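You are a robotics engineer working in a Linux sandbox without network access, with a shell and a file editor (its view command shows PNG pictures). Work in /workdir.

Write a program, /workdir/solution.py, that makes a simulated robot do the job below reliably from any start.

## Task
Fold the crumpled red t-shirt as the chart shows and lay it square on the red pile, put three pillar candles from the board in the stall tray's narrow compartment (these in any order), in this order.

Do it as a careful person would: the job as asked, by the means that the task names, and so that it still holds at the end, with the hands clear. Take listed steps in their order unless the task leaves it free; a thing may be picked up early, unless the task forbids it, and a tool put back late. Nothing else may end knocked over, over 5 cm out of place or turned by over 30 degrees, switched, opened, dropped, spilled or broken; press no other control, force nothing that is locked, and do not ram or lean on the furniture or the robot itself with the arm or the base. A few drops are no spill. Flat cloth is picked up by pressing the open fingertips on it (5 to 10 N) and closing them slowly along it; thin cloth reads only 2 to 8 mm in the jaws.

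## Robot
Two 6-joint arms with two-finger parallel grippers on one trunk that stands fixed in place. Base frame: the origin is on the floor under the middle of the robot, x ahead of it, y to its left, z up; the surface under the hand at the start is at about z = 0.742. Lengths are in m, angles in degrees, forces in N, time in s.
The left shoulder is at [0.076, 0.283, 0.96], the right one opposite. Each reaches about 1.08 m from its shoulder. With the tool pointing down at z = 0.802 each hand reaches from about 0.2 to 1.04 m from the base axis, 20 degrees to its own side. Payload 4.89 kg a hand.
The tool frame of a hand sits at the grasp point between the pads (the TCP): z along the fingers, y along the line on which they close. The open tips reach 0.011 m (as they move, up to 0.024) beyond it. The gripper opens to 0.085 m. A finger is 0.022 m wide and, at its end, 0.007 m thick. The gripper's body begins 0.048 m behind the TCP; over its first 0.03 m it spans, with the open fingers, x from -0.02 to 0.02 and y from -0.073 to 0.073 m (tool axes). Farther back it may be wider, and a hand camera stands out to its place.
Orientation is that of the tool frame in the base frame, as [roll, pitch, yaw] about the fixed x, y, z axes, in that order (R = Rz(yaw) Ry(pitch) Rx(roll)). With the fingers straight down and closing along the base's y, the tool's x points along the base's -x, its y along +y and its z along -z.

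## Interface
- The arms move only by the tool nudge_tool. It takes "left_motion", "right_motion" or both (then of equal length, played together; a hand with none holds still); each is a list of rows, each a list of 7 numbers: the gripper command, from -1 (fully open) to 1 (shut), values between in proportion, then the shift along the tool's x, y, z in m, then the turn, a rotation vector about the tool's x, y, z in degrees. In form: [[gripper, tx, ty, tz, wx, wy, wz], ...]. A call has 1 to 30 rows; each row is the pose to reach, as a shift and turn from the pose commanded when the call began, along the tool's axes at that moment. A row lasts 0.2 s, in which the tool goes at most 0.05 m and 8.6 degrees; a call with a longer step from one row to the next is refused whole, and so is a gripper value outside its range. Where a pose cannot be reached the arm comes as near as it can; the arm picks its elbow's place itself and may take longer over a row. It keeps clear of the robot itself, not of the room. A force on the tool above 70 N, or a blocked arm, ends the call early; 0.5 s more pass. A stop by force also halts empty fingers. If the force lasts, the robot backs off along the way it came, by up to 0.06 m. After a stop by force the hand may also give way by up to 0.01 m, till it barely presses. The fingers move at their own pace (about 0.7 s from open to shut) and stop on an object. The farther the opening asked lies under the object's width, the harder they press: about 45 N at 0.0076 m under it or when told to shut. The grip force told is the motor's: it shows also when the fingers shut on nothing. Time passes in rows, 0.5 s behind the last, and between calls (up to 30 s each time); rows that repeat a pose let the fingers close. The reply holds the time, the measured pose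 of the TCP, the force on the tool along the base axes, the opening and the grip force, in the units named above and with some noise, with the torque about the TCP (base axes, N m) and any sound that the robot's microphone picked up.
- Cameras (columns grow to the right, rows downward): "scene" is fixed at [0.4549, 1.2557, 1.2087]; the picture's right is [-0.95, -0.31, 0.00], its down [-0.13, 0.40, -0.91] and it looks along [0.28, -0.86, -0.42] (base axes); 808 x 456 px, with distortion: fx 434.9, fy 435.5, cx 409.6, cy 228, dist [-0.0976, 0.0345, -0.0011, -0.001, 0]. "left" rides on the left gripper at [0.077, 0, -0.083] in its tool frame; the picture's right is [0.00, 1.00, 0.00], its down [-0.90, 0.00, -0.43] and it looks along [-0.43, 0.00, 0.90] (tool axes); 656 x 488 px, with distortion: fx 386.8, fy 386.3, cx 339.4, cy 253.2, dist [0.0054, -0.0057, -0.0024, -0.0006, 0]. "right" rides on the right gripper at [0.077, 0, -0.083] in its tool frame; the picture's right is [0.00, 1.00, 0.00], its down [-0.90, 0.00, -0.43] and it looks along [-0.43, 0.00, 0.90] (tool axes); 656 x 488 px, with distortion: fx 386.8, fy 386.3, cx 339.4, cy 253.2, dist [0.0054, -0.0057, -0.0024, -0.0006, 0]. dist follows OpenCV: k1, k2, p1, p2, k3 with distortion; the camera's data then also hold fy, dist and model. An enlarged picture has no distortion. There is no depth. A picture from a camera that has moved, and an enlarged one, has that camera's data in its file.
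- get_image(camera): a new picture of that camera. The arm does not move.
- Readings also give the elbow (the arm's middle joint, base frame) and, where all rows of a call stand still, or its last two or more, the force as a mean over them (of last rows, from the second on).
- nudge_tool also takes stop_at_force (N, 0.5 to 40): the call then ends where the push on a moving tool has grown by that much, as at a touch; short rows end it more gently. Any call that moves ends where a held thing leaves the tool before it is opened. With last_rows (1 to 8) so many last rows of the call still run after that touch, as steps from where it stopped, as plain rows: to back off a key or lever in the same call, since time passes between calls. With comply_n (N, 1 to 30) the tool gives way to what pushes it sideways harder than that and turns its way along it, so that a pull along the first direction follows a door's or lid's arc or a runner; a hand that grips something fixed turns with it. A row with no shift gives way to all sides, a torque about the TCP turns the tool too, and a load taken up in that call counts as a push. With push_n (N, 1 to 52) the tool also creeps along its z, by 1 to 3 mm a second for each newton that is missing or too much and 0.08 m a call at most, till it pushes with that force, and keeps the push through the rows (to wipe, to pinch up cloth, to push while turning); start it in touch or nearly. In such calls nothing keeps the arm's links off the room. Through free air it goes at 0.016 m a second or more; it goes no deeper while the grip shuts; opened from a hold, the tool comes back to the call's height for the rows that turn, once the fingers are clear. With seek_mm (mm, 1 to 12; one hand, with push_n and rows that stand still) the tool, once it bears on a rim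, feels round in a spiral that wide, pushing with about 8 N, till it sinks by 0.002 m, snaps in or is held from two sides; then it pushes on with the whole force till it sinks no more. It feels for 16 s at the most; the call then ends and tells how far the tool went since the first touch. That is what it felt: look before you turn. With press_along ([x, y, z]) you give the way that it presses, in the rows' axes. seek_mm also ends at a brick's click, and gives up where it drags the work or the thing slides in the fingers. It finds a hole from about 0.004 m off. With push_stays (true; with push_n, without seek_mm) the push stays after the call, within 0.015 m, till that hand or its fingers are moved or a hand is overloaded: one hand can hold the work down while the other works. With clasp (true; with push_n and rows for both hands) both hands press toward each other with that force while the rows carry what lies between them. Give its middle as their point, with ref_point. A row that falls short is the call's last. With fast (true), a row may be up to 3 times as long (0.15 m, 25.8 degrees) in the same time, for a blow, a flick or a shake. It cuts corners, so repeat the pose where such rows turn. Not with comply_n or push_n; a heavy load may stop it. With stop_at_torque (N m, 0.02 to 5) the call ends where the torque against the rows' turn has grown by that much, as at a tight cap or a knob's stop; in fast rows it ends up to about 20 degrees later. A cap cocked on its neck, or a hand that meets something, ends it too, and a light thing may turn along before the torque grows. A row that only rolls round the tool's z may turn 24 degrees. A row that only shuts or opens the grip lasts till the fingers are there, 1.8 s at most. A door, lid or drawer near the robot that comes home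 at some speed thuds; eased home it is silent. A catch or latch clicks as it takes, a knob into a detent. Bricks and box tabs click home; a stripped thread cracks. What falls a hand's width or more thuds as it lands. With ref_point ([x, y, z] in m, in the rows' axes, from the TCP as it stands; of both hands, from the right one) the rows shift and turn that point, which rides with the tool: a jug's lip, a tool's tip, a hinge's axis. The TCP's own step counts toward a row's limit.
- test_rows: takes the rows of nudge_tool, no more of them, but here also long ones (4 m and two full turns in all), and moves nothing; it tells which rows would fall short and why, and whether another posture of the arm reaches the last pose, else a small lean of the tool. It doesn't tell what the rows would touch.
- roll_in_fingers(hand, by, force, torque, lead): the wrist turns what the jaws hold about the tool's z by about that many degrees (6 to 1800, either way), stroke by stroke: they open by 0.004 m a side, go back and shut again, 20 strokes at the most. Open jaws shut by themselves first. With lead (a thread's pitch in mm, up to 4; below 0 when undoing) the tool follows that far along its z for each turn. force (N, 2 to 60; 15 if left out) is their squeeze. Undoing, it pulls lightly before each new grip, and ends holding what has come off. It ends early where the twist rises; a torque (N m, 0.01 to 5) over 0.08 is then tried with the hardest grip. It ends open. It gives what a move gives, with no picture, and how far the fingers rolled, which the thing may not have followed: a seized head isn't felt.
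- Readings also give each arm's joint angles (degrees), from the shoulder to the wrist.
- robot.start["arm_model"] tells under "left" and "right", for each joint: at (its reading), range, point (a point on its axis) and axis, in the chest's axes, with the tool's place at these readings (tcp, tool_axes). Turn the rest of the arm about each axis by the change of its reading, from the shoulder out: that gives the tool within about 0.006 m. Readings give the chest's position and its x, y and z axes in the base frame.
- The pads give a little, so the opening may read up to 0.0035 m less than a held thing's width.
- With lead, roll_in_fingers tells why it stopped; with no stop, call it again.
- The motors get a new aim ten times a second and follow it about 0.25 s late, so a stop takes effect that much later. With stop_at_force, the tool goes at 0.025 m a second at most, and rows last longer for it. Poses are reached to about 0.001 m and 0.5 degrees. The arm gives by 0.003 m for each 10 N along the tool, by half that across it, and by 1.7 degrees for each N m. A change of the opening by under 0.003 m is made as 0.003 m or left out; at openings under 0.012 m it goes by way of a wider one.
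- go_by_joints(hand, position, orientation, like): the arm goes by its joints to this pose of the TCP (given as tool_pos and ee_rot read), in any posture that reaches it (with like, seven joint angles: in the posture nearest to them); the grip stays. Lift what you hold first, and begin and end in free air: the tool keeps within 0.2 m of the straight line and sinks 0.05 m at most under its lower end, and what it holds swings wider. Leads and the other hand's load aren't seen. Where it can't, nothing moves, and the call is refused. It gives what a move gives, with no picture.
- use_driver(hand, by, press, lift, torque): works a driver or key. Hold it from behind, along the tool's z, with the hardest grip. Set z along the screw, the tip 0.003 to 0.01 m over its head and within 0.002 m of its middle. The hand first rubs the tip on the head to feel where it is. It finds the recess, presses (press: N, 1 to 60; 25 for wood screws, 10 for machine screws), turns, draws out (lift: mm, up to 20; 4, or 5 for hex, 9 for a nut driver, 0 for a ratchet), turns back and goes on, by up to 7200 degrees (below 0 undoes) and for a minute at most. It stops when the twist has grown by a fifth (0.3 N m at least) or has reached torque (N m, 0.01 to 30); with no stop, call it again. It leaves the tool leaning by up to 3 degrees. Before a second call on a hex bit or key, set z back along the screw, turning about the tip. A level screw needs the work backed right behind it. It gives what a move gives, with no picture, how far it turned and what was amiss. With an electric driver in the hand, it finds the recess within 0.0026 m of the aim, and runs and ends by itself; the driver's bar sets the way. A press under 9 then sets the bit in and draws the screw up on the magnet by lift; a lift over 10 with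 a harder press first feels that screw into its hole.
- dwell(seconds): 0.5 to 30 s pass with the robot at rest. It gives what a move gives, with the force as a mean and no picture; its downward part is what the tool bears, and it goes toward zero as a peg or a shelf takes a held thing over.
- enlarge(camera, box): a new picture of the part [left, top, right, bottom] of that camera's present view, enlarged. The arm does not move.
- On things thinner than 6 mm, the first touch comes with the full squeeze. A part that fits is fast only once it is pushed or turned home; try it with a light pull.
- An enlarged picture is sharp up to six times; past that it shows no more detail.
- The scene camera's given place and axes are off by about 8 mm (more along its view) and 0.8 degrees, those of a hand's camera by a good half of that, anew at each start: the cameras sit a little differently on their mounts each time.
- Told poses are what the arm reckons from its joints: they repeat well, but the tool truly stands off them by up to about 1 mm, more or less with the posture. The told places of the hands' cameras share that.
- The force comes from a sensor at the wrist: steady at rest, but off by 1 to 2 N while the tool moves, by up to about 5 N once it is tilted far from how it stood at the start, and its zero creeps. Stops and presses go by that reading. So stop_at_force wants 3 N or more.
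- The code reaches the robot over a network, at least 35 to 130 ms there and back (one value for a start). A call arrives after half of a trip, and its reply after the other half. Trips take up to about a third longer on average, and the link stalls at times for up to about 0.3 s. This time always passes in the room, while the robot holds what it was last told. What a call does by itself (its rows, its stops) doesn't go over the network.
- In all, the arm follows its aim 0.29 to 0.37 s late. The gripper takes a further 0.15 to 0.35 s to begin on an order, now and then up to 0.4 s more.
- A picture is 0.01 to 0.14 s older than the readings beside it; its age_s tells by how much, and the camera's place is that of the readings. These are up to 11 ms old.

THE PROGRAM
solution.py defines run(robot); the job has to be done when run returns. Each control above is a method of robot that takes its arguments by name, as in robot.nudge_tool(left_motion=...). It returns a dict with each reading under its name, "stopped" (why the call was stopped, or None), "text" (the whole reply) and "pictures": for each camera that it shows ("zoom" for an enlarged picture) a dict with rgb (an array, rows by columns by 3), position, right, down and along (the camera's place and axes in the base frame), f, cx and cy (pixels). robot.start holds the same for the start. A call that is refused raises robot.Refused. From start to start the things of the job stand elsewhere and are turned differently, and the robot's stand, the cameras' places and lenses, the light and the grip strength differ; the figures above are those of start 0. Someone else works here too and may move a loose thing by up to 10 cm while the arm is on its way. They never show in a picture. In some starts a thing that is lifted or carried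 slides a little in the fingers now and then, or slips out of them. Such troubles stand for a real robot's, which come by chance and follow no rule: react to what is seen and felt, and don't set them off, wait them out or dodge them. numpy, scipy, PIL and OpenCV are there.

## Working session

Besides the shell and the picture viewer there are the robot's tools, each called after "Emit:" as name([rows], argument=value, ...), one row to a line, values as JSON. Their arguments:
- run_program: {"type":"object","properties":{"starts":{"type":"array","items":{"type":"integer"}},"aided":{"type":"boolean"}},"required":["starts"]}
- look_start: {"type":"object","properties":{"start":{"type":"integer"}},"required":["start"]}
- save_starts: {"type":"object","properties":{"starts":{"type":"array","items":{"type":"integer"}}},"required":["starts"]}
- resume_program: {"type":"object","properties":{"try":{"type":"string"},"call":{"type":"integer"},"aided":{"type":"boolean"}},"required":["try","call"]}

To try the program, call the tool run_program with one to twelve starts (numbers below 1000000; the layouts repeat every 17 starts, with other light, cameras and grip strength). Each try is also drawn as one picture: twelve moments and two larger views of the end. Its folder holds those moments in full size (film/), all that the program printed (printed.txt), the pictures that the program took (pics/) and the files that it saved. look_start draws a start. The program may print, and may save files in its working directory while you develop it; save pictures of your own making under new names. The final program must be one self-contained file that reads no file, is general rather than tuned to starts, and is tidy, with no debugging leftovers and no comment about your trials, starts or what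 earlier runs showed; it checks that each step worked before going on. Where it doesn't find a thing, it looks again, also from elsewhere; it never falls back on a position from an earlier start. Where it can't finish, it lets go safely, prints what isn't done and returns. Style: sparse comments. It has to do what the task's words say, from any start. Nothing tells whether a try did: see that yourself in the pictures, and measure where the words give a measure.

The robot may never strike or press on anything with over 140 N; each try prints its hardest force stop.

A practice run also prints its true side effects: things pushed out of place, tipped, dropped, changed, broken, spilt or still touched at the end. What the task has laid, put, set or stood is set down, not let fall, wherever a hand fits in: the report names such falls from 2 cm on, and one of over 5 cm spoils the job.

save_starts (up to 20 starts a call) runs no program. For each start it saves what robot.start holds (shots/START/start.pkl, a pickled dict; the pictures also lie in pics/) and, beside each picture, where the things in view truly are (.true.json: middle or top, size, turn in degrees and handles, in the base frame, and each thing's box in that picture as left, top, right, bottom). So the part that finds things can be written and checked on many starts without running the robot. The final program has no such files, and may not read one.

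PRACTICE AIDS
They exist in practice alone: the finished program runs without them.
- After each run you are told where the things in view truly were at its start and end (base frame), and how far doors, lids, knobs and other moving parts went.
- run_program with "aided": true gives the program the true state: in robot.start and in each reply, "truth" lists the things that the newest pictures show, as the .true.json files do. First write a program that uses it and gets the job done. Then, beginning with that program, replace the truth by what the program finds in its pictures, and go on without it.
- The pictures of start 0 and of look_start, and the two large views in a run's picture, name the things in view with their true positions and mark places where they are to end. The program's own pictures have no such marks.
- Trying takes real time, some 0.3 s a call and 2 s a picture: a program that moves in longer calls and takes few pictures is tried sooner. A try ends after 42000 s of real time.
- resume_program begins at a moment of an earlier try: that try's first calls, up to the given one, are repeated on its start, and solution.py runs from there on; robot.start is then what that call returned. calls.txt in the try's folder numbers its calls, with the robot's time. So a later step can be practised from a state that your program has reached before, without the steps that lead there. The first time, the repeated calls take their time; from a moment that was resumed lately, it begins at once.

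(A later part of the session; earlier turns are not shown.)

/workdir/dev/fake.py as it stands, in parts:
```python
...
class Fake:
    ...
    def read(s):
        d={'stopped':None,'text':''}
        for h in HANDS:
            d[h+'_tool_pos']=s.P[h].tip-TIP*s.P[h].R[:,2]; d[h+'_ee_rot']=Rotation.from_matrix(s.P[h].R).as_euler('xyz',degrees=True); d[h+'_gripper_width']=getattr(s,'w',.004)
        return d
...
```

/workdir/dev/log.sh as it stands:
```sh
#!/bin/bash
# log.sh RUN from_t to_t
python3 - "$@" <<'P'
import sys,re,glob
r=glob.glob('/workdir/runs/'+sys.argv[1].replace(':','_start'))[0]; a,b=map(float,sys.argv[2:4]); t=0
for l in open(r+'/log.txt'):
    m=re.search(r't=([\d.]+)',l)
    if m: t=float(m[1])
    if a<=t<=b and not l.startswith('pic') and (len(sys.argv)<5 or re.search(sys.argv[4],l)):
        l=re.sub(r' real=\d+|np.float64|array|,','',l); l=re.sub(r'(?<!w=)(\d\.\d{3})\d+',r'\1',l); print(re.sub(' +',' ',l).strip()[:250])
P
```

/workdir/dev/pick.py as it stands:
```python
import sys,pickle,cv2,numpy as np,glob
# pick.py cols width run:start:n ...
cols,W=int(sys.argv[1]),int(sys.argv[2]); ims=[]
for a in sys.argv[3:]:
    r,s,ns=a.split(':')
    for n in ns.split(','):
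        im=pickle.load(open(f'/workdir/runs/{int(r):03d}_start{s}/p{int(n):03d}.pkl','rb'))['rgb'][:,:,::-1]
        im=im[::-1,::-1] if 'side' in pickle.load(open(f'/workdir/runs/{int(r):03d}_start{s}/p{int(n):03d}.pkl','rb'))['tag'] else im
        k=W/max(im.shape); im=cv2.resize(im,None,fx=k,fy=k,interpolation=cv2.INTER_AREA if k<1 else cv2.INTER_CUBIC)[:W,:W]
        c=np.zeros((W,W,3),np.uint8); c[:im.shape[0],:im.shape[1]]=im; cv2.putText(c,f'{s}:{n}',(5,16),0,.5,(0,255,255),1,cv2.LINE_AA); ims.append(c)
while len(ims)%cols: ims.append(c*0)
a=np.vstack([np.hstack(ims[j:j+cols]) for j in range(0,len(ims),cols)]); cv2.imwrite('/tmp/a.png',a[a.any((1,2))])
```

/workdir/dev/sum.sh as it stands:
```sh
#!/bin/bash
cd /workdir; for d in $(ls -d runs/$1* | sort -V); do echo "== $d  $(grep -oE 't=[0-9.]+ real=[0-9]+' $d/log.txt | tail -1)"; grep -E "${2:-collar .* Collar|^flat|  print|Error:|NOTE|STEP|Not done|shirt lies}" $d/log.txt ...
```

View /tmp/a.png

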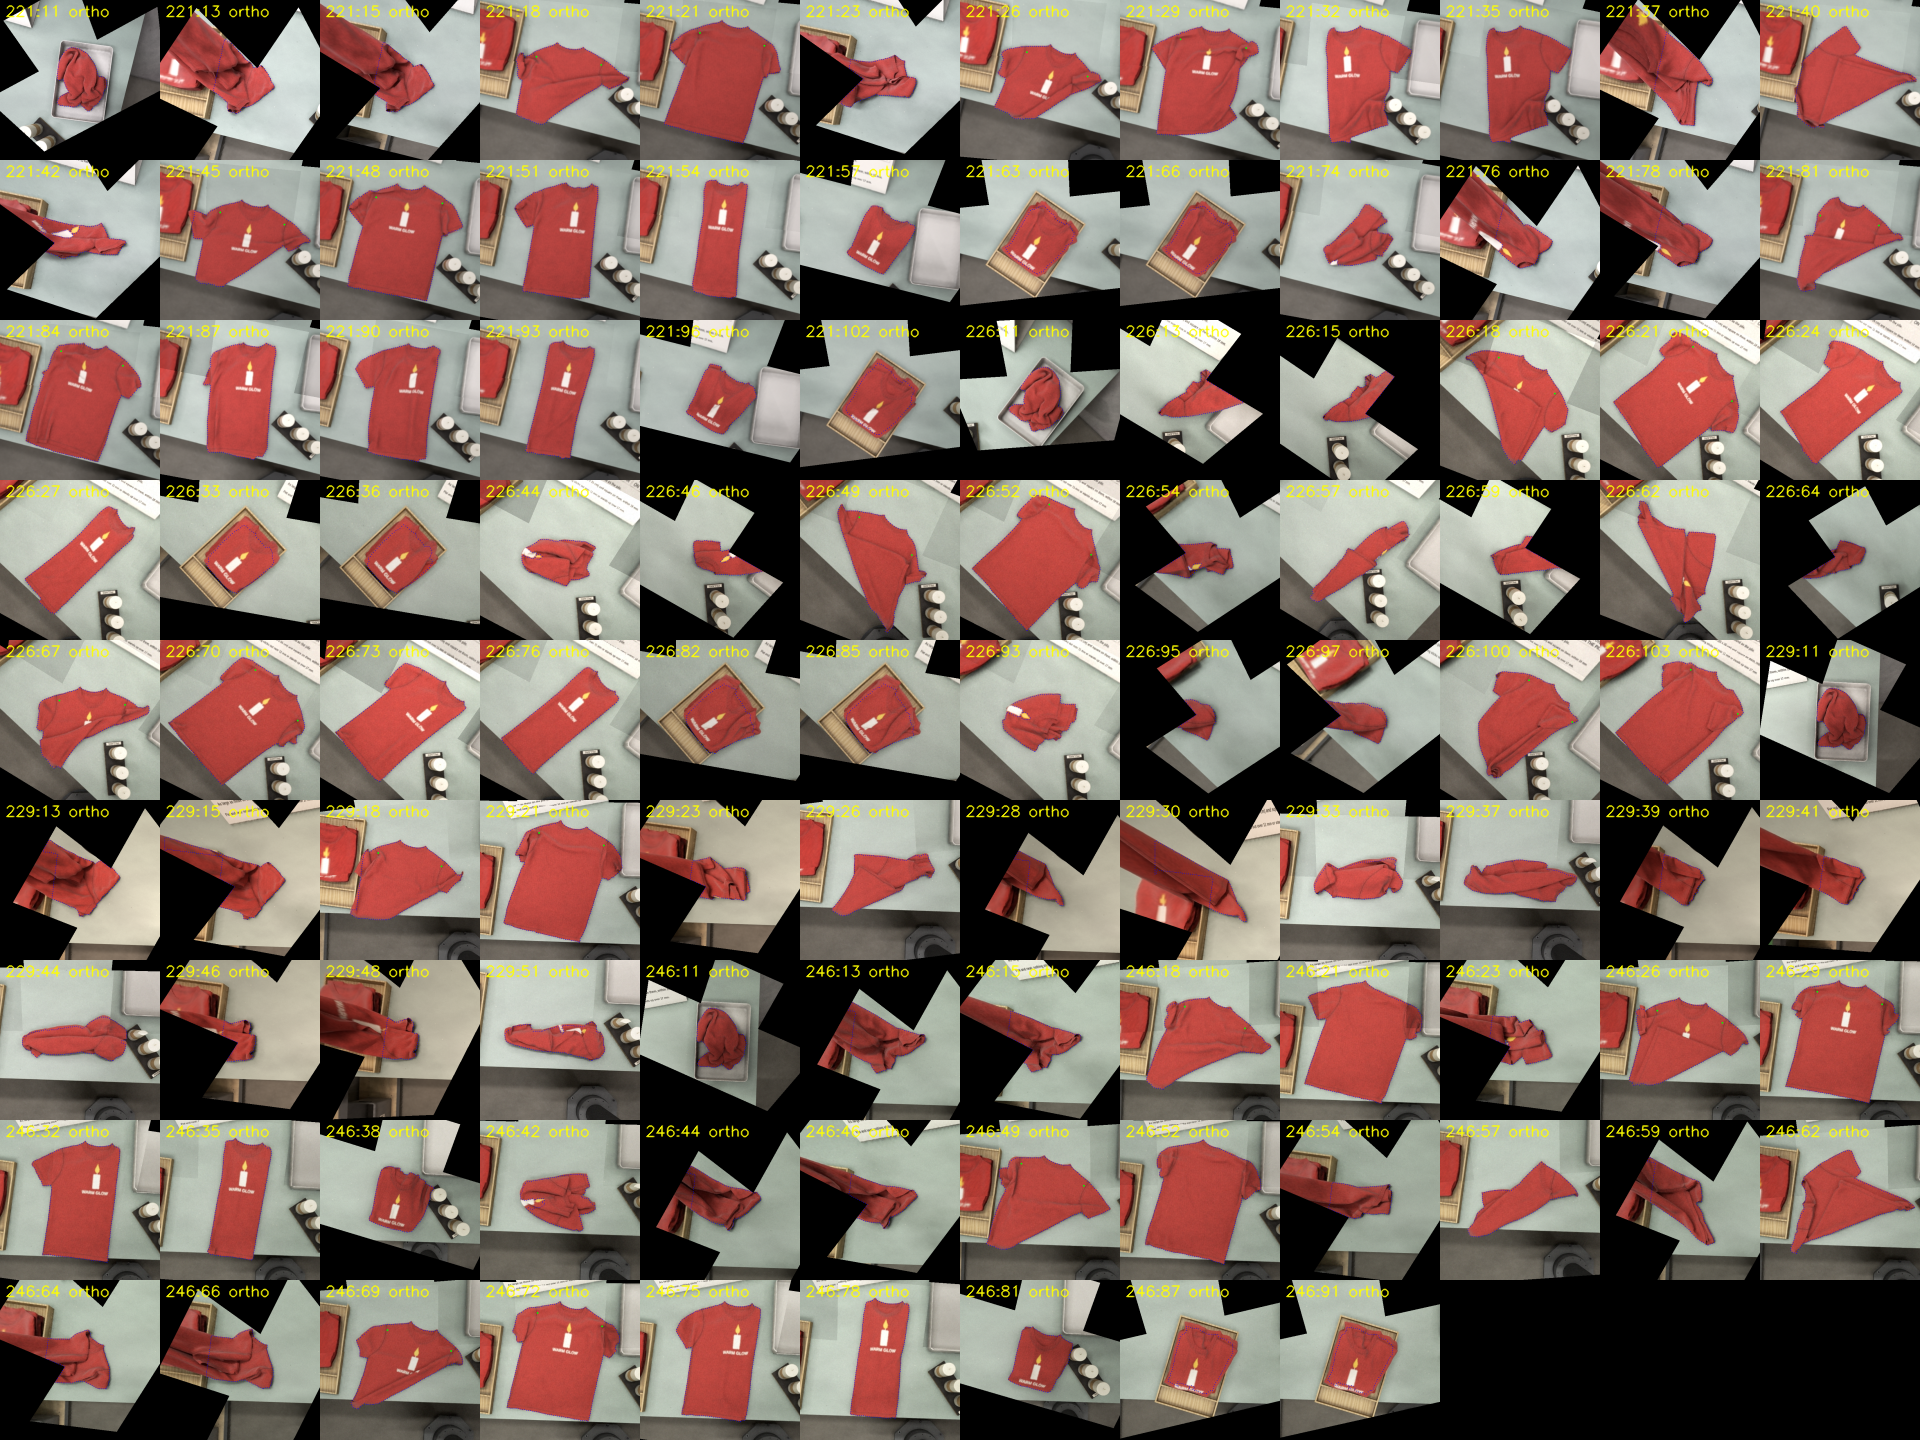

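```bash
cd /workdir && for d in runs/073_*; do echo "== $d"; awk '/STEP carry/{f=1} f&&/route/{print; f=0; g=1} g&&/pinch\]/{l=$0} g&&/carry\/follow/{print l; g=0}' $d/log.txt | sed -E 's/ +/ /g; s/real=[0-9]+//; s/F=\[[^]]*\]//g; s/\[[a-z_\/]*\]//' | cut -c1-200; done; ASP=1 python3 dev/sheet.py 073 6 300 'prepat'
```

```text
== runs/073_start221
 route l: yaw -97 leans [0, 0, 0, 14, 22, 41, 32, 22, 32, 41, 41, 41, 32] r: yaw 83 leans [20, 20, 36, 42, 42, 50, 42, 36, 36, 36, 32, 30, 32]
  t=641.1  l: p=[0.7487, 0.4017, 0.7721]  w=0.007 r: p=[0.7341, 0.2844, 0.7723]  w=0.0059
 route l: yaw -119 leans [0, 0, 0, 10, 10, 10, 10, 10, 14, 22, 22, 14, 10] r: yaw 76 leans [20, 20, 22, 32, 41, 45, 41, 41, 45, 50, 50, 50, 45]
  t=700.4  l: p=[0.8026, 0.3105, 0.7757]  w=0.0067 r: p=[0.7474, 0.2067, 0.7754]  w=0.0067
 route l: yaw -104 leans [10, 10, 10, 10, 20, 30, 30, 20, 30, 40, 40, 40, 30] r: yaw 76 leans [30, 30, 36, 45, 45, 45, 41, 40, 41, 45, 41, 41, 41]
  t=1072.9  l: p=[0.7559, 0.4262, 0.7724]  w=0.0048 r: p=[0.7287, 0.3143, 0.772]  w=0.0044
 route l: yaw -120 leans [0, 0, 0, 10, 10, 10, 10, 10, 14, 22, 22, 14, 10] r: yaw 75 leans [20, 20, 22, 32, 36, 45, 41, 41, 45, 50, 50, 50, 45]
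  t=1128.4  l: p=[0.7983, 0.3164, 0.7756]  w=0.0059 r: p=[0.7398, 0.2133, 0.7745]  w=0.0067
== runs/073_start222
 route l: yaw -87 leans [10, 10, 10, 20, 20, 20, 20, 20, 22, 28, 28, 28, 22] r: yaw 78 leans [10, 10, 10, 20, 22, 28, 22, 22, 28, 36, 36, 36, 28]
  t=241.3  l: p=[0.6523, 0.0873, 0.7678]  w=0.0076 r: p=[0.6579, -0.0321, 0.7671]  w=0.008
== runs/073_start223
 route l: yaw -77 leans [10, 10, 22, 28, 28, 28, 28, 22, 28, 36, 36, 36, 28] r: yaw 88 leans [10, 10, 10, 22, 28, 36, 28, 28, 36, 45, 45, 45, 36]
  t=265.8  l: p=[0.7871, -0.1332, 0.7608]  w=0.0064 r: p=[0.7845, -0.2533, 0.7594]  w=0.0044
 route l: yaw -94 leans [10, 10, 22, 28, 28, 36, 28, 28, 36, 45, 45, 45, 36] r: yaw 86 leans [10, 10, 10, 20, 22, 28, 28, 28, 36, 45, 45, 45, 36]
  t=595.3  l: p=[0.799, -0.1446, 0.7603]  w=0.0048 r: p=[0.7912, -0.263, 0.7595]  w=0.0068
== runs/073_start224
 route l: yaw -76 leans [0, 0, 0, 10, 10, 10, 10, 14, 10, 14, 14, 14, 10] r: yaw -256 leans [20, 20, 20, 30, 30, 30, 30, 30, 36, 42, 42, 42, 36]
  t=249.2  l: p=[0.6286, 0.107, 0.7634]  w=0.0059 r: p=[0.6584, -0.01, 0.7654]  w=0.0069
== runs/073_start226
 route l: yaw -138 leans [0, 0, 10, 22, 32, 51, 41, 32, 32, 41, 41, 41, 32] r: yaw 57 leans [20, 20, 22, 36, 42, 50, 42, 36, 42, 50, 50, 50, 42]
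  t=254.2  l: p=[0.7989, 0.0737, 0.7651]  w=0.0067 r: p=[0.7115, -0.0076, 0.7667]  w=0.0056
 route l: yaw -125 leans [0, 0, 10, 22, 32, 41, 41, 32, 32, 41, 41, 41, 32] r: yaw 55 leans [20, 20, 20, 32, 36, 42, 36, 32, 36, 42, 42, 42, 36]
  t=829.1  l: p=[0.7981, 0.0822, 0.7654]  w=0.0048 r: p=[0.7073, 0.0049, 0.7658]  w=0.0048
== runs/073_start227
 route l: yaw -109 leans [0, 0, 0, 14, 22, 32, 22, 22, 32, 41, 41, 41, 32] r: yaw 86 leans [20, 20, 22, 32, 36, 42, 36, 32, 36, 42, 42, 42, 36]
  t=262.3  l: p=[0.7002, 0.1043, 0.77]  w=0.0048 r: p=[0.6632, -0.0085, 0.7721]  w=0.0052
== runs/073_start228
 route l: yaw -89 leans [0, 0, 0, 10, 10, 10, 10, 14, 10, 14, 14, 14, 10] r: yaw -269 leans [20, 20, 20, 30, 30, 30, 30, 30, 36, 42, 50, 50, 42]
  t=615.3  l: p=[0.6229, 0.0228, 0.7673]  w=0.0067 r: p=[0.6265, -0.0967, 0.7675]  w=0.0056
== runs/073_start229
== runs/073_start230
 route l: yaw -102 leans [10, 10, 22, 28, 36, 45, 36, 28, 36, 45, 45, 45, 36] r: yaw 78 leans [10, 10, 14, 28, 36, 54, 54, 36, 36, 45, 45, 45, 36]
  t=235.7  l: p=[0.7775, -0.1683, 0.7618]  w=0.0035 r: p=[0.753, -0.284, 0.7626]  w=0.0051
 route l: yaw -102 leans [10, 10, 22, 28, 28, 28, 28, 28, 36, 45, 45, 45, 36] r: yaw 78 leans [10, 10, 10, 20, 22, 28, 22, 22, 28, 36, 36, 36, 28]
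  t=552.2  l: p=[0.7759, -0.165, 0.7605]  w=0.004 r: p=[0.7509, -0.2819, 0.7625]  w=0.0064
== runs/073_start236
 route l: yaw -93 leans [10, 10, 22, 28, 36, 45, 45, 36, 36, 45, 45, 45, 36] r: yaw 87 leans [20, 20, 22, 36, 42, 50, 42, 36, 42, 50, 50, 50, 42]
  t=242.1  l: p=[0.8006, -0.1214, 0.7662]  w=0.0063 r: p=[0.7933, -0.2431, 0.7662]  w=0.0071
== runs/073_start237
 route l: yaw -62 leans [14, 10, 22, 22, 22, 22, 22, 22, 20, 22, 20, 20, 20] r: yaw -256 leans [0, 0, 0, 10, 14, 22, 22, 22, 32, 41, 41, 41, 32]
  t=311.9  l: p=[0.5636, 0.0621, 0.7685]  w=0.0053 r: p=[0.5921, -0.0497, 0.7672]  w=0.0065
== runs/073_start246
 route l: yaw -99 leans [0, 0, 0, 10, 10, 10, 10, 10, 14, 22, 22, 14, 10] r: yaw 81 leans [20, 20, 22, 30, 30, 30, 30, 30, 36, 42, 42, 42, 36]
  t=365.0  l: p=[0.6364, 0.433, 0.773]  w=0.0048 r: p=[0.6159, 0.3139, 0.7746]  w=0.0031
 route l: yaw -98 leans [0, 0, 0, 10, 10, 10, 10, 10, 14, 22, 22, 14, 10] r: yaw 82 leans [20, 20, 22, 30, 30, 30, 30, 30, 36, 42, 42, 42, 36]
  t=896.5  l: p=[0.6479, 0.4272, 0.7729]  w=0.0064 r: p=[0.6335, 0.3074, 0.7765]  w=0.0064
 route l: yaw -92 leans [0, 0, 0, 10, 10, 10, 10, 10, 14, 32, 32, 32, 22] r: yaw 88 leans [20, 20, 22, 36, 42, 58, 42, 36, 32, 32, 32, 30, 30]
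  t=955.6  l: p=[0.4697, 0.3473, 0.7772]  w=0.0076 r: p=[0.4358, 0.2295, 0.7803]  w=0.0039
```

View /tmp/a.png

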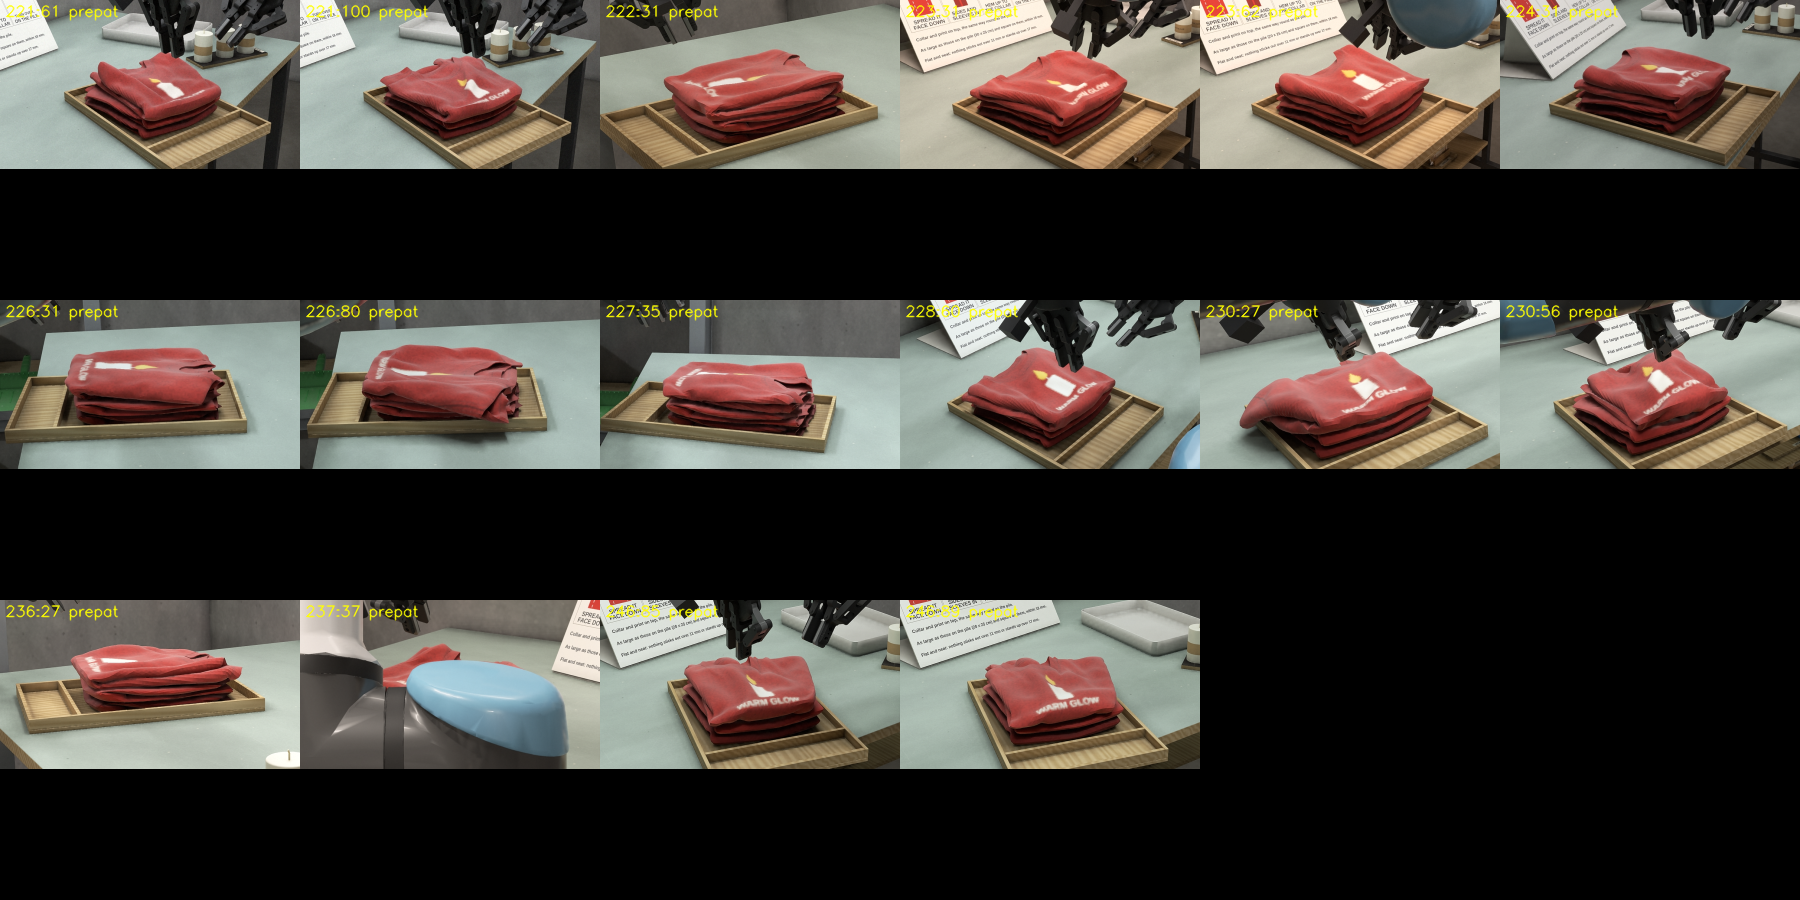

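```bash
cd /workdir && cat > dev/grips.py <<'E'
import glob,re,sys
for d in sorted(sum((glob.glob(f'/workdir/runs/{p}_*') for p in sys.argv[1:]),[])):
    try: L=open(d+'/log.txt').read().split('\n')
    except: continue
    st=0; P=[]
    for l in L:
        if re.search(r'carry/pinch\]|carry/pinch/|\[pinch',l) or (st==1 and 'pinch' in l):
            if st!=1: P=[]
            st=1; P.append(l)
        elif st==1 and 'carry/follow' in l: st=2; lift=re.findall(r'w=([\d.]+)',l)
        elif st==2 and l.startswith('packet box'):
            st=0; f=lambda l:[round(1000*float(x),1) for x in re.findall(r'w=([\d.]+)',l)]
            F=lambda l:re.findall(r'F=\[[^]]*, ([-\d.]+)\]',l)
            print(d[14:].replace('start',''),f(P[-1]),[round(1000*float(x),1) for x in lift],'F',*F(P[-2]),'>',*F(P[-1]),re.sub(r'packet box \[.*?\] ','',l))
E
python3 dev/grips.py '06[5-9]' '07*'; dev/log.sh 073:230 220 240
```

```text
068_187 [6.5, 4.0] [6.5, 4.0] F 2.5 -0.09 > 6.07 5.48 ext [250 242] at [ 118 -484] -3.5 out 12 print [-54  11] 1 fault 17
068_188 [7.0, 6.7] [6.7, 6.7] F 2.07 0.95 > 6.74 6.51 ext [243 230] at [-5 -6] 0.7 out 11 print [-56   7] -3 fault 5
068_192 [3.6, 6.3] [3.6, 3.6] F 2.12 0.95 > 5.79 6.29 ext [242 217] at [ -3 -11] 3.0 out 6 print [-54  -3] -4 fault -8
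070_208 [6.9, 5.3] [6.3, 5.3] F 2.52 0.4 > 5.95 6.33 ext [248 201] at [-5 -1] 1.9 out 10 print [-47   0] -3 fault -6
070_214 [6.9, 4.8] [6.9, 4.8] F 1.91 1.72 > 5.71 5.79 ext [252 208] at [ 0 -2] 0.7 out 12 print [-48  10] 1 fault -4
070_215 [6.9, 6.9] [6.4, 6.4] F 1.79 1.44 > 6.3 6.41 ext [246 209] at [-4 -1] -1.3 out 12 print [-42  12] 0 fault -2
070_217 [7.3, 7.5] [6.7, 6.7] F 1.61 1.04 > 6.68 6.85 ext [256 215] at [ 3 -3] 2.6 out 17 print [-63   0] -5 fault 1
070_217 [7.3, 6.7] [7.3, 6.0] F 1.62 1.16 > 6.3 6.75 ext [250 209] at [-1  1] 0.4 out 10 print [-57 -12] -1 fault -2
071_216 [6.7, 6.4] [6.4, 6.1] F 1.6 0.85 > 6.12 6.92 ext [248 210] at [ 0 -1] -1.0 out 12 print [-58 -10] -2 fault -4
071_218 [5.3, 5.7] [5.3, 5.7] F 1.62 1.53 > 6.49 6.29 ext [255 212] at [ 4 -5] 2.8 out 12 print [-58   5] -2 fault -4
071_219 [6.0, 3.9] [5.5, 3.7] F 1.31 1.86 > 6.04 6.67 ext [249 232] at [  2 -10] -0.1 out 14 print [-60  11] 4 fault 7
071_219 [3.7, 3.7] [3.7, 3.7] F 2.13 0.7 > 5.56 6.5 ext [248 211] at [-2  4] 3.5 out 14 print [-56  -3] 2 fault -2
071_220 [8.1, 6.8] [7.1, 6.5] F 1.33 0.09 > 6.23 6.41 ext [246 210] at [-2 -4] 1.8 out 9 print [-57   1] -4 fault -7
073_221 [7.0, 5.9] [6.3, 5.2] F 1.96 -0.07 > 5.59 6.82 ext [247 213] at [ 116 -479] -1.5 out 10 print [-44  10] -1 fault -4
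073_221 [6.7, 6.7] [6.3, 6.3] F 7.57 2.53 > 5.5 6.94 ext [247 218] at [-5 -5] -2.1 out 12 print [-63   8] 0 fault 3
073_221 [4.8, 4.4] [4.4, 4.4] F 1.91 -0.74 > 6.62 6.62 ext [249 237] at [ 123 -467] -1.2 out 16 print [-56   4] -3 fault 12
073_221 [5.9, 6.7] [5.6, 5.9] F 2.45 1.31 > 6.92 7.0 ext [252 224] at [-5 -3] -2.2 out 11 print [-65  -4] -5 fault -1
073_222 [7.6, 8.0] [6.9, 3.6] F 0.71 0.81 > 6.05 5.94 ext [242 210] at [-1  3] 0.1 out 8 print [-48   5] 1 fault -8
073_223 [6.4, 4.4] [6.0, 4.0] F 1.54 1.91 > 5.65 6.07 ext [243 235] at [ -7 -11] 1.8 out 15 print [-53  15] -3 fault 10
073_223 [4.8, 6.8] [4.8, 6.4] F 1.36 1.17 > 6.21 6.62 ext [240 209] at [-7  0] 1.1 out 10 print [-38   0] -3 fault -3
073_224 [5.9, 6.9] [5.0, 6.3] F 1.13 1.12 > 6.26 6.63 ext [245 207] at [-1 -4] 1.0 out 12 print [-43   3] -1 fault -4
073_226 [6.7, 5.6] [6.5, 5.3] F 2.07 0.58 > 5.75 6.74 ext [249 210] at [ -5 -22] -0.2 out 11 print [-51  -4] -1 fault -5
073_226 [4.8, 4.8] [4.8, 4.3] F 1.84 0.89 > 6.18 6.89 ext [250 249] at [ -8 -20] -8.1 out 16 print [-58  -5] 3 fault 24
073_227 [4.8, 5.2] [4.8, 5.2] F 1.75 0.79 > 5.89 6.95 ext [237 199] at [-7 -1] -0.8 out 6 print [-41  -9] -2 fault -5
073_228 [6.7, 5.6] [6.7, 5.6] F 1.94 0.65 > 5.75 6.93 ext [246 209] at [-4  4] 2.6 out 11 print [-50  -2] -3 fault -5
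073_230 [3.5, 5.1] [3.5, 4.8] F 0.7 1.19 > 6.13 6.29 ext [254 243] at [ 4 13] -0.5 out 18 print [-47 -21] -5 fault 18
073_230 [4.0, 6.4] [3.5, 6.4] F 0.5 1.04 > 6.18 6.49 ext [236 213] at [-5 -1] -1.9 out 12 print [-38   1] -5 fault -3
073_236 [6.3, 7.1] [6.3, 7.1] F 1.28 1.05 > 5.73 6.45 ext [250 223] at [3 5] 2.2 out 10 print [-57   5] -3 fault -2
073_237 [5.3, 6.5] [4.8, 6.5] F 1.45 1.67 > 6.36 6.1 ext [246 213] at [-3  3] 2.3 out 8 print [-51   1] -2 fault 2
073_246 [4.8, 3.1] [4.8, 3.1] F 1.39 2.29 > 6.29 6.44 ext [253 233] at [  -9 -541] 3.8 out 11 print [-59  18] -2 fault 20
073_246 [6.4, 6.4] [6.4, 5.9] F 1.11 2.96 > 5.8 7.25 ext [250 221] at [ -14 -536] 1.7 out 12 print [-57   8] 1 fault -4
[see_stall/overlook/travel] t=220.5 l: p=[0.780 0.168 1.192] F=[-0.2 -0.2 0.1] w=0.0848 r: p=[0.369 -0.478 1.172] F=[0.4 0.5 -0.3] w=0.0851
STEP carry call 78 t=220.5 0.047 Place(xy=([ 0.765 -0.226]) heading=(-12.237)) Place(xy=([0.874 0.141]) heading=(-10.959))
route l: yaw -102 leans [10 10 22 28 36 45 36 28 36 45 45 45 36] r: yaw 78 leans [10 10 14 28 36 54 54 36 36 45 45 45 36]
[carry/pinch/travel] t=227.2 l: p=[0.776 -0.165 0.828] F=[-0.5 0.1 -0.1] w=0.0461 r: p=[0.751 -0.285 0.827] F=[-0.3 -0.2 -1.1] w=0.0464
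[carry/pinch/follow] t=228.4 l: p=[0.777 -0.166 0.766] F=[-0.8 -0.2 0.1] w=0.0461 r: p=[0.752 -0.285 0.766] F=[-0.3 0.1 -1.4] w=0.0464
[stack/carry/pinch] t=229.7 l: p=[0.777 -0.167 0.760] F=[-0.53 -0.11 0.7] w=0.0461 r: p=[0.753 -0.284 0.760] F=[-0.3 0.06 1.19] w=0.0464
[stack/carry/pinch] t=235.7 l: p=[0.777 -0.168 0.761] F=[-0.77 -0.49 6.13] w=0.0035 r: p=[0.753 -0.284 0.762] F=[0.75 -0.15 6.29] w=0.0051
[stack/carry/follow] t=238.8 l: p=[0.771 -0.164 1.102] F=[-0.3 -0.8 -1.4] w=0.0035 r: p=[0.748 -0.284 1.103] F=[0.1 0.2 -3.0] w=0.0048
```

```bash
cd /workdir && cat > dev/spans.py <<'E'
import glob,re,sys,numpy as np
for d in sorted(sum((glob.glob(f'/workdir/runs/{p}_*') for p in sys.argv[1:]),[])):
    L=open(d+'/log.txt').read().split('\n'); out=[]; cur=None
    for l in L:
        if l.startswith('STEP unfurl'): cur=['F' if 'Place' in l else 'u']; out.append(cur); w1=w2=None; n=0
        elif l.startswith('STEP lay_out') and cur is not None: cur.append('OK'); cur=None
        elif cur is not None:
            if 'trail/pinch]' in l: w1=re.findall(r'w=([\d.]+)',l)[0]; h=re.search(r' ([lr]):',l)[1]
            if 'take_far_end/pinch]' in l: w2=re.findall(r'w=([\d.]+)',l)[0]
            if l.startswith('pic') and 'take_far_end' in l: n=int(l.split()[1])
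            if 'unfurl/draw]' in l:
                p=[np.array(eval(x)) for x in re.findall(r'p=(\[[^]]*\])',l)]; cur+= [h,'#%d'%n,'%.1f/%.1f'%(1e3*float(w1),1e3*float(w2)),'%.3f'%np.linalg.norm(p[0]-p[1])]
    print(d[14:].replace('start',''),' | '.join(' '.join(c) for c in out))
E
python3 dev/spans.py '07[013]'; ASP=1 python3 dev/sheet.py '073_start2[23][78]' 12 160 ortho
```

```text
070_208 u r #14 4.0/4.0 0.577 OK
070_214 u r #14 4.4/3.9 0.563 OK
070_215 u r #14 3.9/3.9 0.579 OK
070_217 u r #12 4.5/4.0 0.561 OK | u | u | u | u l #54 3.2/4.5 0.563 OK | F l #62 4.5/5.3 0.586 OK
071_204 u l #14 4.4/2.4 0.553 OK | F l #22 4.0/2.4 0.578 OK | u l #36 4.4/4.4 0.572 OK | u l #43 2.7/5.2 0.572 OK | F l #51 3.6/6.4 0.564 OK | u l #59 4.4/2.4 0.575 | u
071_209 u | u r #22 4.0/3.3 0.588 OK | F | u r #40 4.0/3.6 0.584 | u l #47 2.6/3.3 0.542 OK | F | u
071_210 u r #18 4.0/4.0 0.575 OK | u r #50 4.3/3.6 0.536 OK | u l #58 3.6/4.3 0.511 | u r #65 5.9/4.0 0.499 | u l #70 4.0/5.6 0.514 | u r #75 4.3/4.0 0.586 OK | F
071_212 u l #14 4.4/5.2 0.558 OK | F l #24 3.6/5.2 0.568 OK | u l #44 3.2/4.4 0.579 | u l #49 3.6/5.2 0.533 OK | u l #72 2.9/6.0 0.530 | u | u
071_216 u r #14 4.0/4.8 0.549 OK
071_218 u r #14 4.0/3.6 0.573 OK
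071_219 u r #12 3.9/4.8 0.571 OK | u r #43 3.9/4.4 0.583 OK
071_220 u r #14 4.3/3.7 0.573 OK | u r #28 2.8/3.7 0.584 OK
073_221 u l #14 4.1/2.2 0.560 l #14 4.1/2.2 0.575 OK | F l #22 4.1/3.3 0.571 l #22 4.1/3.3 0.577 OK | u l #36 4.1/2.2 0.575 | u l #41 3.7/3.3 0.577 OK | u l #77 5.9/3.7 0.533 OK
073_222 u r #14 4.1/3.6 0.574 OK
073_223 u r #14 4.4/4.4 0.572 OK | u r #45 3.6/4.4 0.445 OK
073_224 u r #14 4.0/3.6 0.577 OK
073_226 u r #14 4.3/3.2 0.572 OK | u r #45 3.6/4.8 0.583 OK | F l #53 4.8/3.6 0.558 | u r #58 3.6/4.8 0.554 | u l #63 3.6/4.3 0.557 OK | u l #96 4.8/6.0 0.429 OK | F
073_227 u r #18 4.1/4.4 0.566 OK
073_228 u r #14 4.5/3.1 0.558 OK | u l #25 3.6/3.6 0.578 OK | F r #33 3.1/6.4 0.536 | u l #38 6.4/3.6 0.540 | u r #43 2.8/4.5 0.541 OK
073_229 u l #14 4.0/3.3 0.561 l #14 4.0/3.3 0.580 OK | F l #22 3.5/4.8 0.545 | u | u | u | u | u
073_230 u r #12 3.5/3.5 0.567 OK | u r #39 3.5/4.5 0.577 OK
073_236 u r #12 4.4/4.8 0.551 OK
073_237 u r #14 4.1/4.4 0.551 OK | u r #51 3.2/3.6 0.524 | u l #56 3.6/4.1 0.516 | u r #61 4.4/4.1 0.539 | u l #66 3.6/4.4 0.537 | u r #71 3.6/3.2 0.549 | u
073_246 u l #14 3.9/3.1 0.545 OK | F l #22 3.9/2.8 0.577 OK | u l #45 3.6/2.8 0.556 OK | F l #53 3.6/3.6 0.576 l #53 3.6/3.6 0.582 | u l #58 3.6/3.6 0.544 | u l #65 2.8/5.9 0.553 OK
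```

View /tmp/a.png

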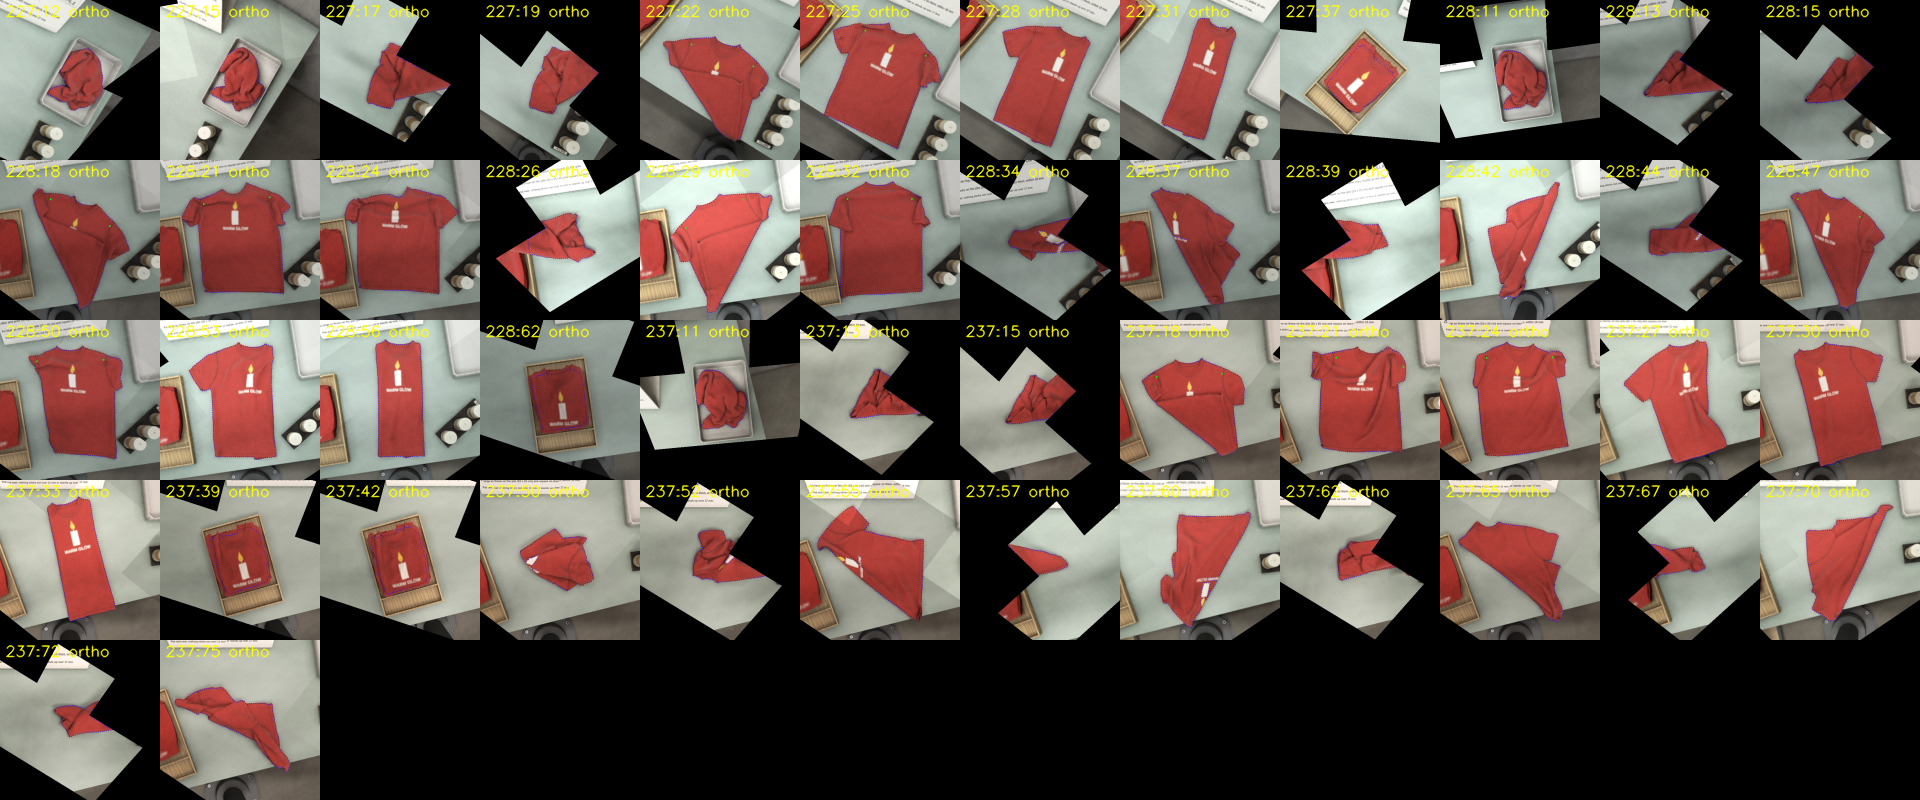

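```bash
cd /workdir && python3 dev/pick.py 4 450 73:228:18,21,24,37 73:237:18,21,24,65; dev/log.sh 073:228 105 173 'route|lay_out/(follow|rel)|lay_out/pinch\]|flat|print|creases|collar' | sed -E 's/F=\[[^]]*\]//g' | cut -c1-200; dev/log.sh 073:237 105 182 'route|flat|print|creases'
```

```text
collar 3.8 Collar(place=Place(xy=([ 0.754 -0.033]) heading=(-20.174)) grips=([[ 0.76 0.11 ]
expected collar -6.7 [-0.036 0.01 ] 2
route l: yaw 66 leans [0 0 0 0 0 0 30 30 30 30 30 20] r: yaw 66 leans [0 0 0 0 0 0 30 30 30 30 30 20]
[spread/lay_out/pinch] t=115.2 l: p=[0.759 0.110 0.764]  w=0.0297 r: p=[0.648 -0.134 0.764]  w=0.0297
[spread/lay_out/pinch] t=121.1 l: p=[0.760 0.110 0.765]  w=0.0028 r: p=[0.649 -0.134 0.764]  w=0.0039
[spread/lay_out/follow] t=125.4 l: p=[0.486 0.135 1.309]  w=0.0025 r: p=[0.505 -0.141 1.311]  w=0.0036
[spread/lay_out/follow] t=127.1 l: p=[0.335 0.129 1.223]  w=0.0025 r: p=[0.349 -0.151 1.222]  w=0.0036
[spread/lay_out/follow] t=132.5 l: p=[0.772 0.148 0.769]  w=0.0025 r: p=[0.786 -0.126 0.771]  w=0.0036
[spread/lay_out/release] t=135.1 l: p=[0.748 0.150 0.902]  w=0.0305 r: p=[0.763 -0.13 0.901]  w=0.0305
collar 5.0 Collar(place=Place(xy=([0.842 0.014]) heading=(14.444)) grips=([[ 0.769 0.143]
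expected collar -5.3 [-0.014 -0.001] 12
flat None () [] q80 0.049 max 0.081 off [0. 0.] 0.0 ext [ 0.002 -0.477 0.244 -0.2 ] [1 1]
print [-0.13 0.031] -7.2 854
flat None () [1] q80 0.052 max 0.081 off [0. 0.] 0.0 ext [ 0.002 -0.477 0.244 -0.2 ] [1 1]
print [-0.13 0.031] -7.2 854
flat None () [-1] q80 0.042 max 0.064 off [0. 0.] 0.0 ext [ 0.002 -0.477 0.244 -0.2 ] [1 1]
print [-0.13 0.031] -7.2 854
flat None () [1 -1] q80 0.007 max 0.035 off [0. 0.] 0.0 ext [ 0.002 -0.477 0.244 -0.2 ] [1 1]
print [-0.13 0.031] -7.2 854
route l: yaw -264 leans [0 0 0 0 0 0 30 30 30 30 30 20] r: yaw -264 leans [0 0 0 0 0 0 30 30 30 30 30 20]
[spread/lay_out/pinch] t=150.9 l: p=[0.768 0.143 0.766]  w=0.03 r: p=[0.798 -0.128 0.764]  w=0.0305
[spread/lay_out/pinch] t=152.6 l: p=[0.769 0.142 0.766]  w=0.0045 r: p=[0.799 -0.129 0.764]  w=0.0036
[spread/lay_out/follow] t=157.8 l: p=[0.491 0.138 1.311]  w=0.0045 r: p=[0.501 -0.139 1.309]  w=0.0036
[spread/lay_out/follow] t=159.4 l: p=[0.335 0.129 1.223]  w=0.0045 r: p=[0.349 -0.150 1.222]  w=0.0036
[spread/lay_out/follow] t=164.2 l: p=[0.773 0.150 0.770]  w=0.0045 r: p=[0.788 -0.125 0.772]  w=0.0036
[spread/lay_out/release] t=166.7 l: p=[0.748 0.15 0.901]  w=0.0305 r: p=[0.762 -0.128 0.901]  w=0.0305
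collar 23.9 None
expected collar 13.8 None None
flat None () [] q80 0.029 max 0.053 off [0. 0.] 0.0 ext [-0.01 -0.456 0.224 -0.244] [0 1]
print [-0.133 0.016] -6.6 758
flat None () [1] q80 0.021 max 0.037 off [0. 0.] 0.0 ext [-0.01 -0.456 0.224 -0.244] [0 1]
print [-0.133 0.016] -6.6 758
flat None () [-1] q80 0.037 max 0.053 off [0. 0.] 0.0 ext [-0.01 -0.456 0.224 -0.244] [0 1]
print [-0.133 0.016] -6.6 758
flat None () [1 -1] q80 0.031 max 0.042 off [0. 0.] 0.0 ext [-0.01 -0.456 0.224 -0.244] [0 1]
print [-0.133 0.016] -6.6 758
route l: yaw -141 leans [0 10 14 30 60 50 20]
route l: yaw -267 leans [0 0 0 0 0 0 30 30 30 30 30 20] r: yaw -267 leans [0 0 0 0 0 0 30 30 30 30 30 20]
flat None () [] q80 0.040 max 0.054 off [0. 0.] 0.0 ext [ 0.001 -0.432 0.25 -0.14 ] [1 0]
print [-0.151 0.039] 0.5 579
flat None () [1] q80 0.010 max 0.054 off [0. 0.] 0.0 ext [ 0.001 -0.432 0.25 -0.14 ] [1 0]
print [-0.151 0.039] 0.5 579
flat None () [-1] q80 0.040 max 0.048 off [0. 0.] 0.0 ext [ 0.001 -0.432 0.25 -0.14 ] [1 0]
print [-0.151 0.039] 0.5 579
flat None () [1 -1] q80 0.002 max 0.040 off [0. 0.] 0.0 ext [ 0.001 -0.432 0.25 -0.14 ] [1 0]
print [-0.151 0.039] 0.5 579
route l: yaw 82 leans [0 0 0 0 0 0 30 30 30 30 30 20] r: yaw 82 leans [0 0 0 0 0 0 30 30 30 30 30 20]
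flat (([0.837 0.022]) 2) () [] q80 0.012 max 0.021 off [ 0.01 -0. ] 6.1 ext [-0.002 -0.473 0.199 -0.188] [1 0]
print [-0.17 0.018] -4.3 751
flat (([0.836 0.021]) -1) () [1] q80 0.014 max 0.023 off [ 0.008 -0.001] 3.9 ext [-0.003 -0.475 0.193 -0.204] [1 1]
print [-0.169 0.013] -2.1 751
creases 0.036
route l: yaw -181 leans [0 0 0 10 10 10 10 10 10 10 10 10] r: yaw -1 leans [0 0 10 10 0 0 0 0 0 0 0 0]
```

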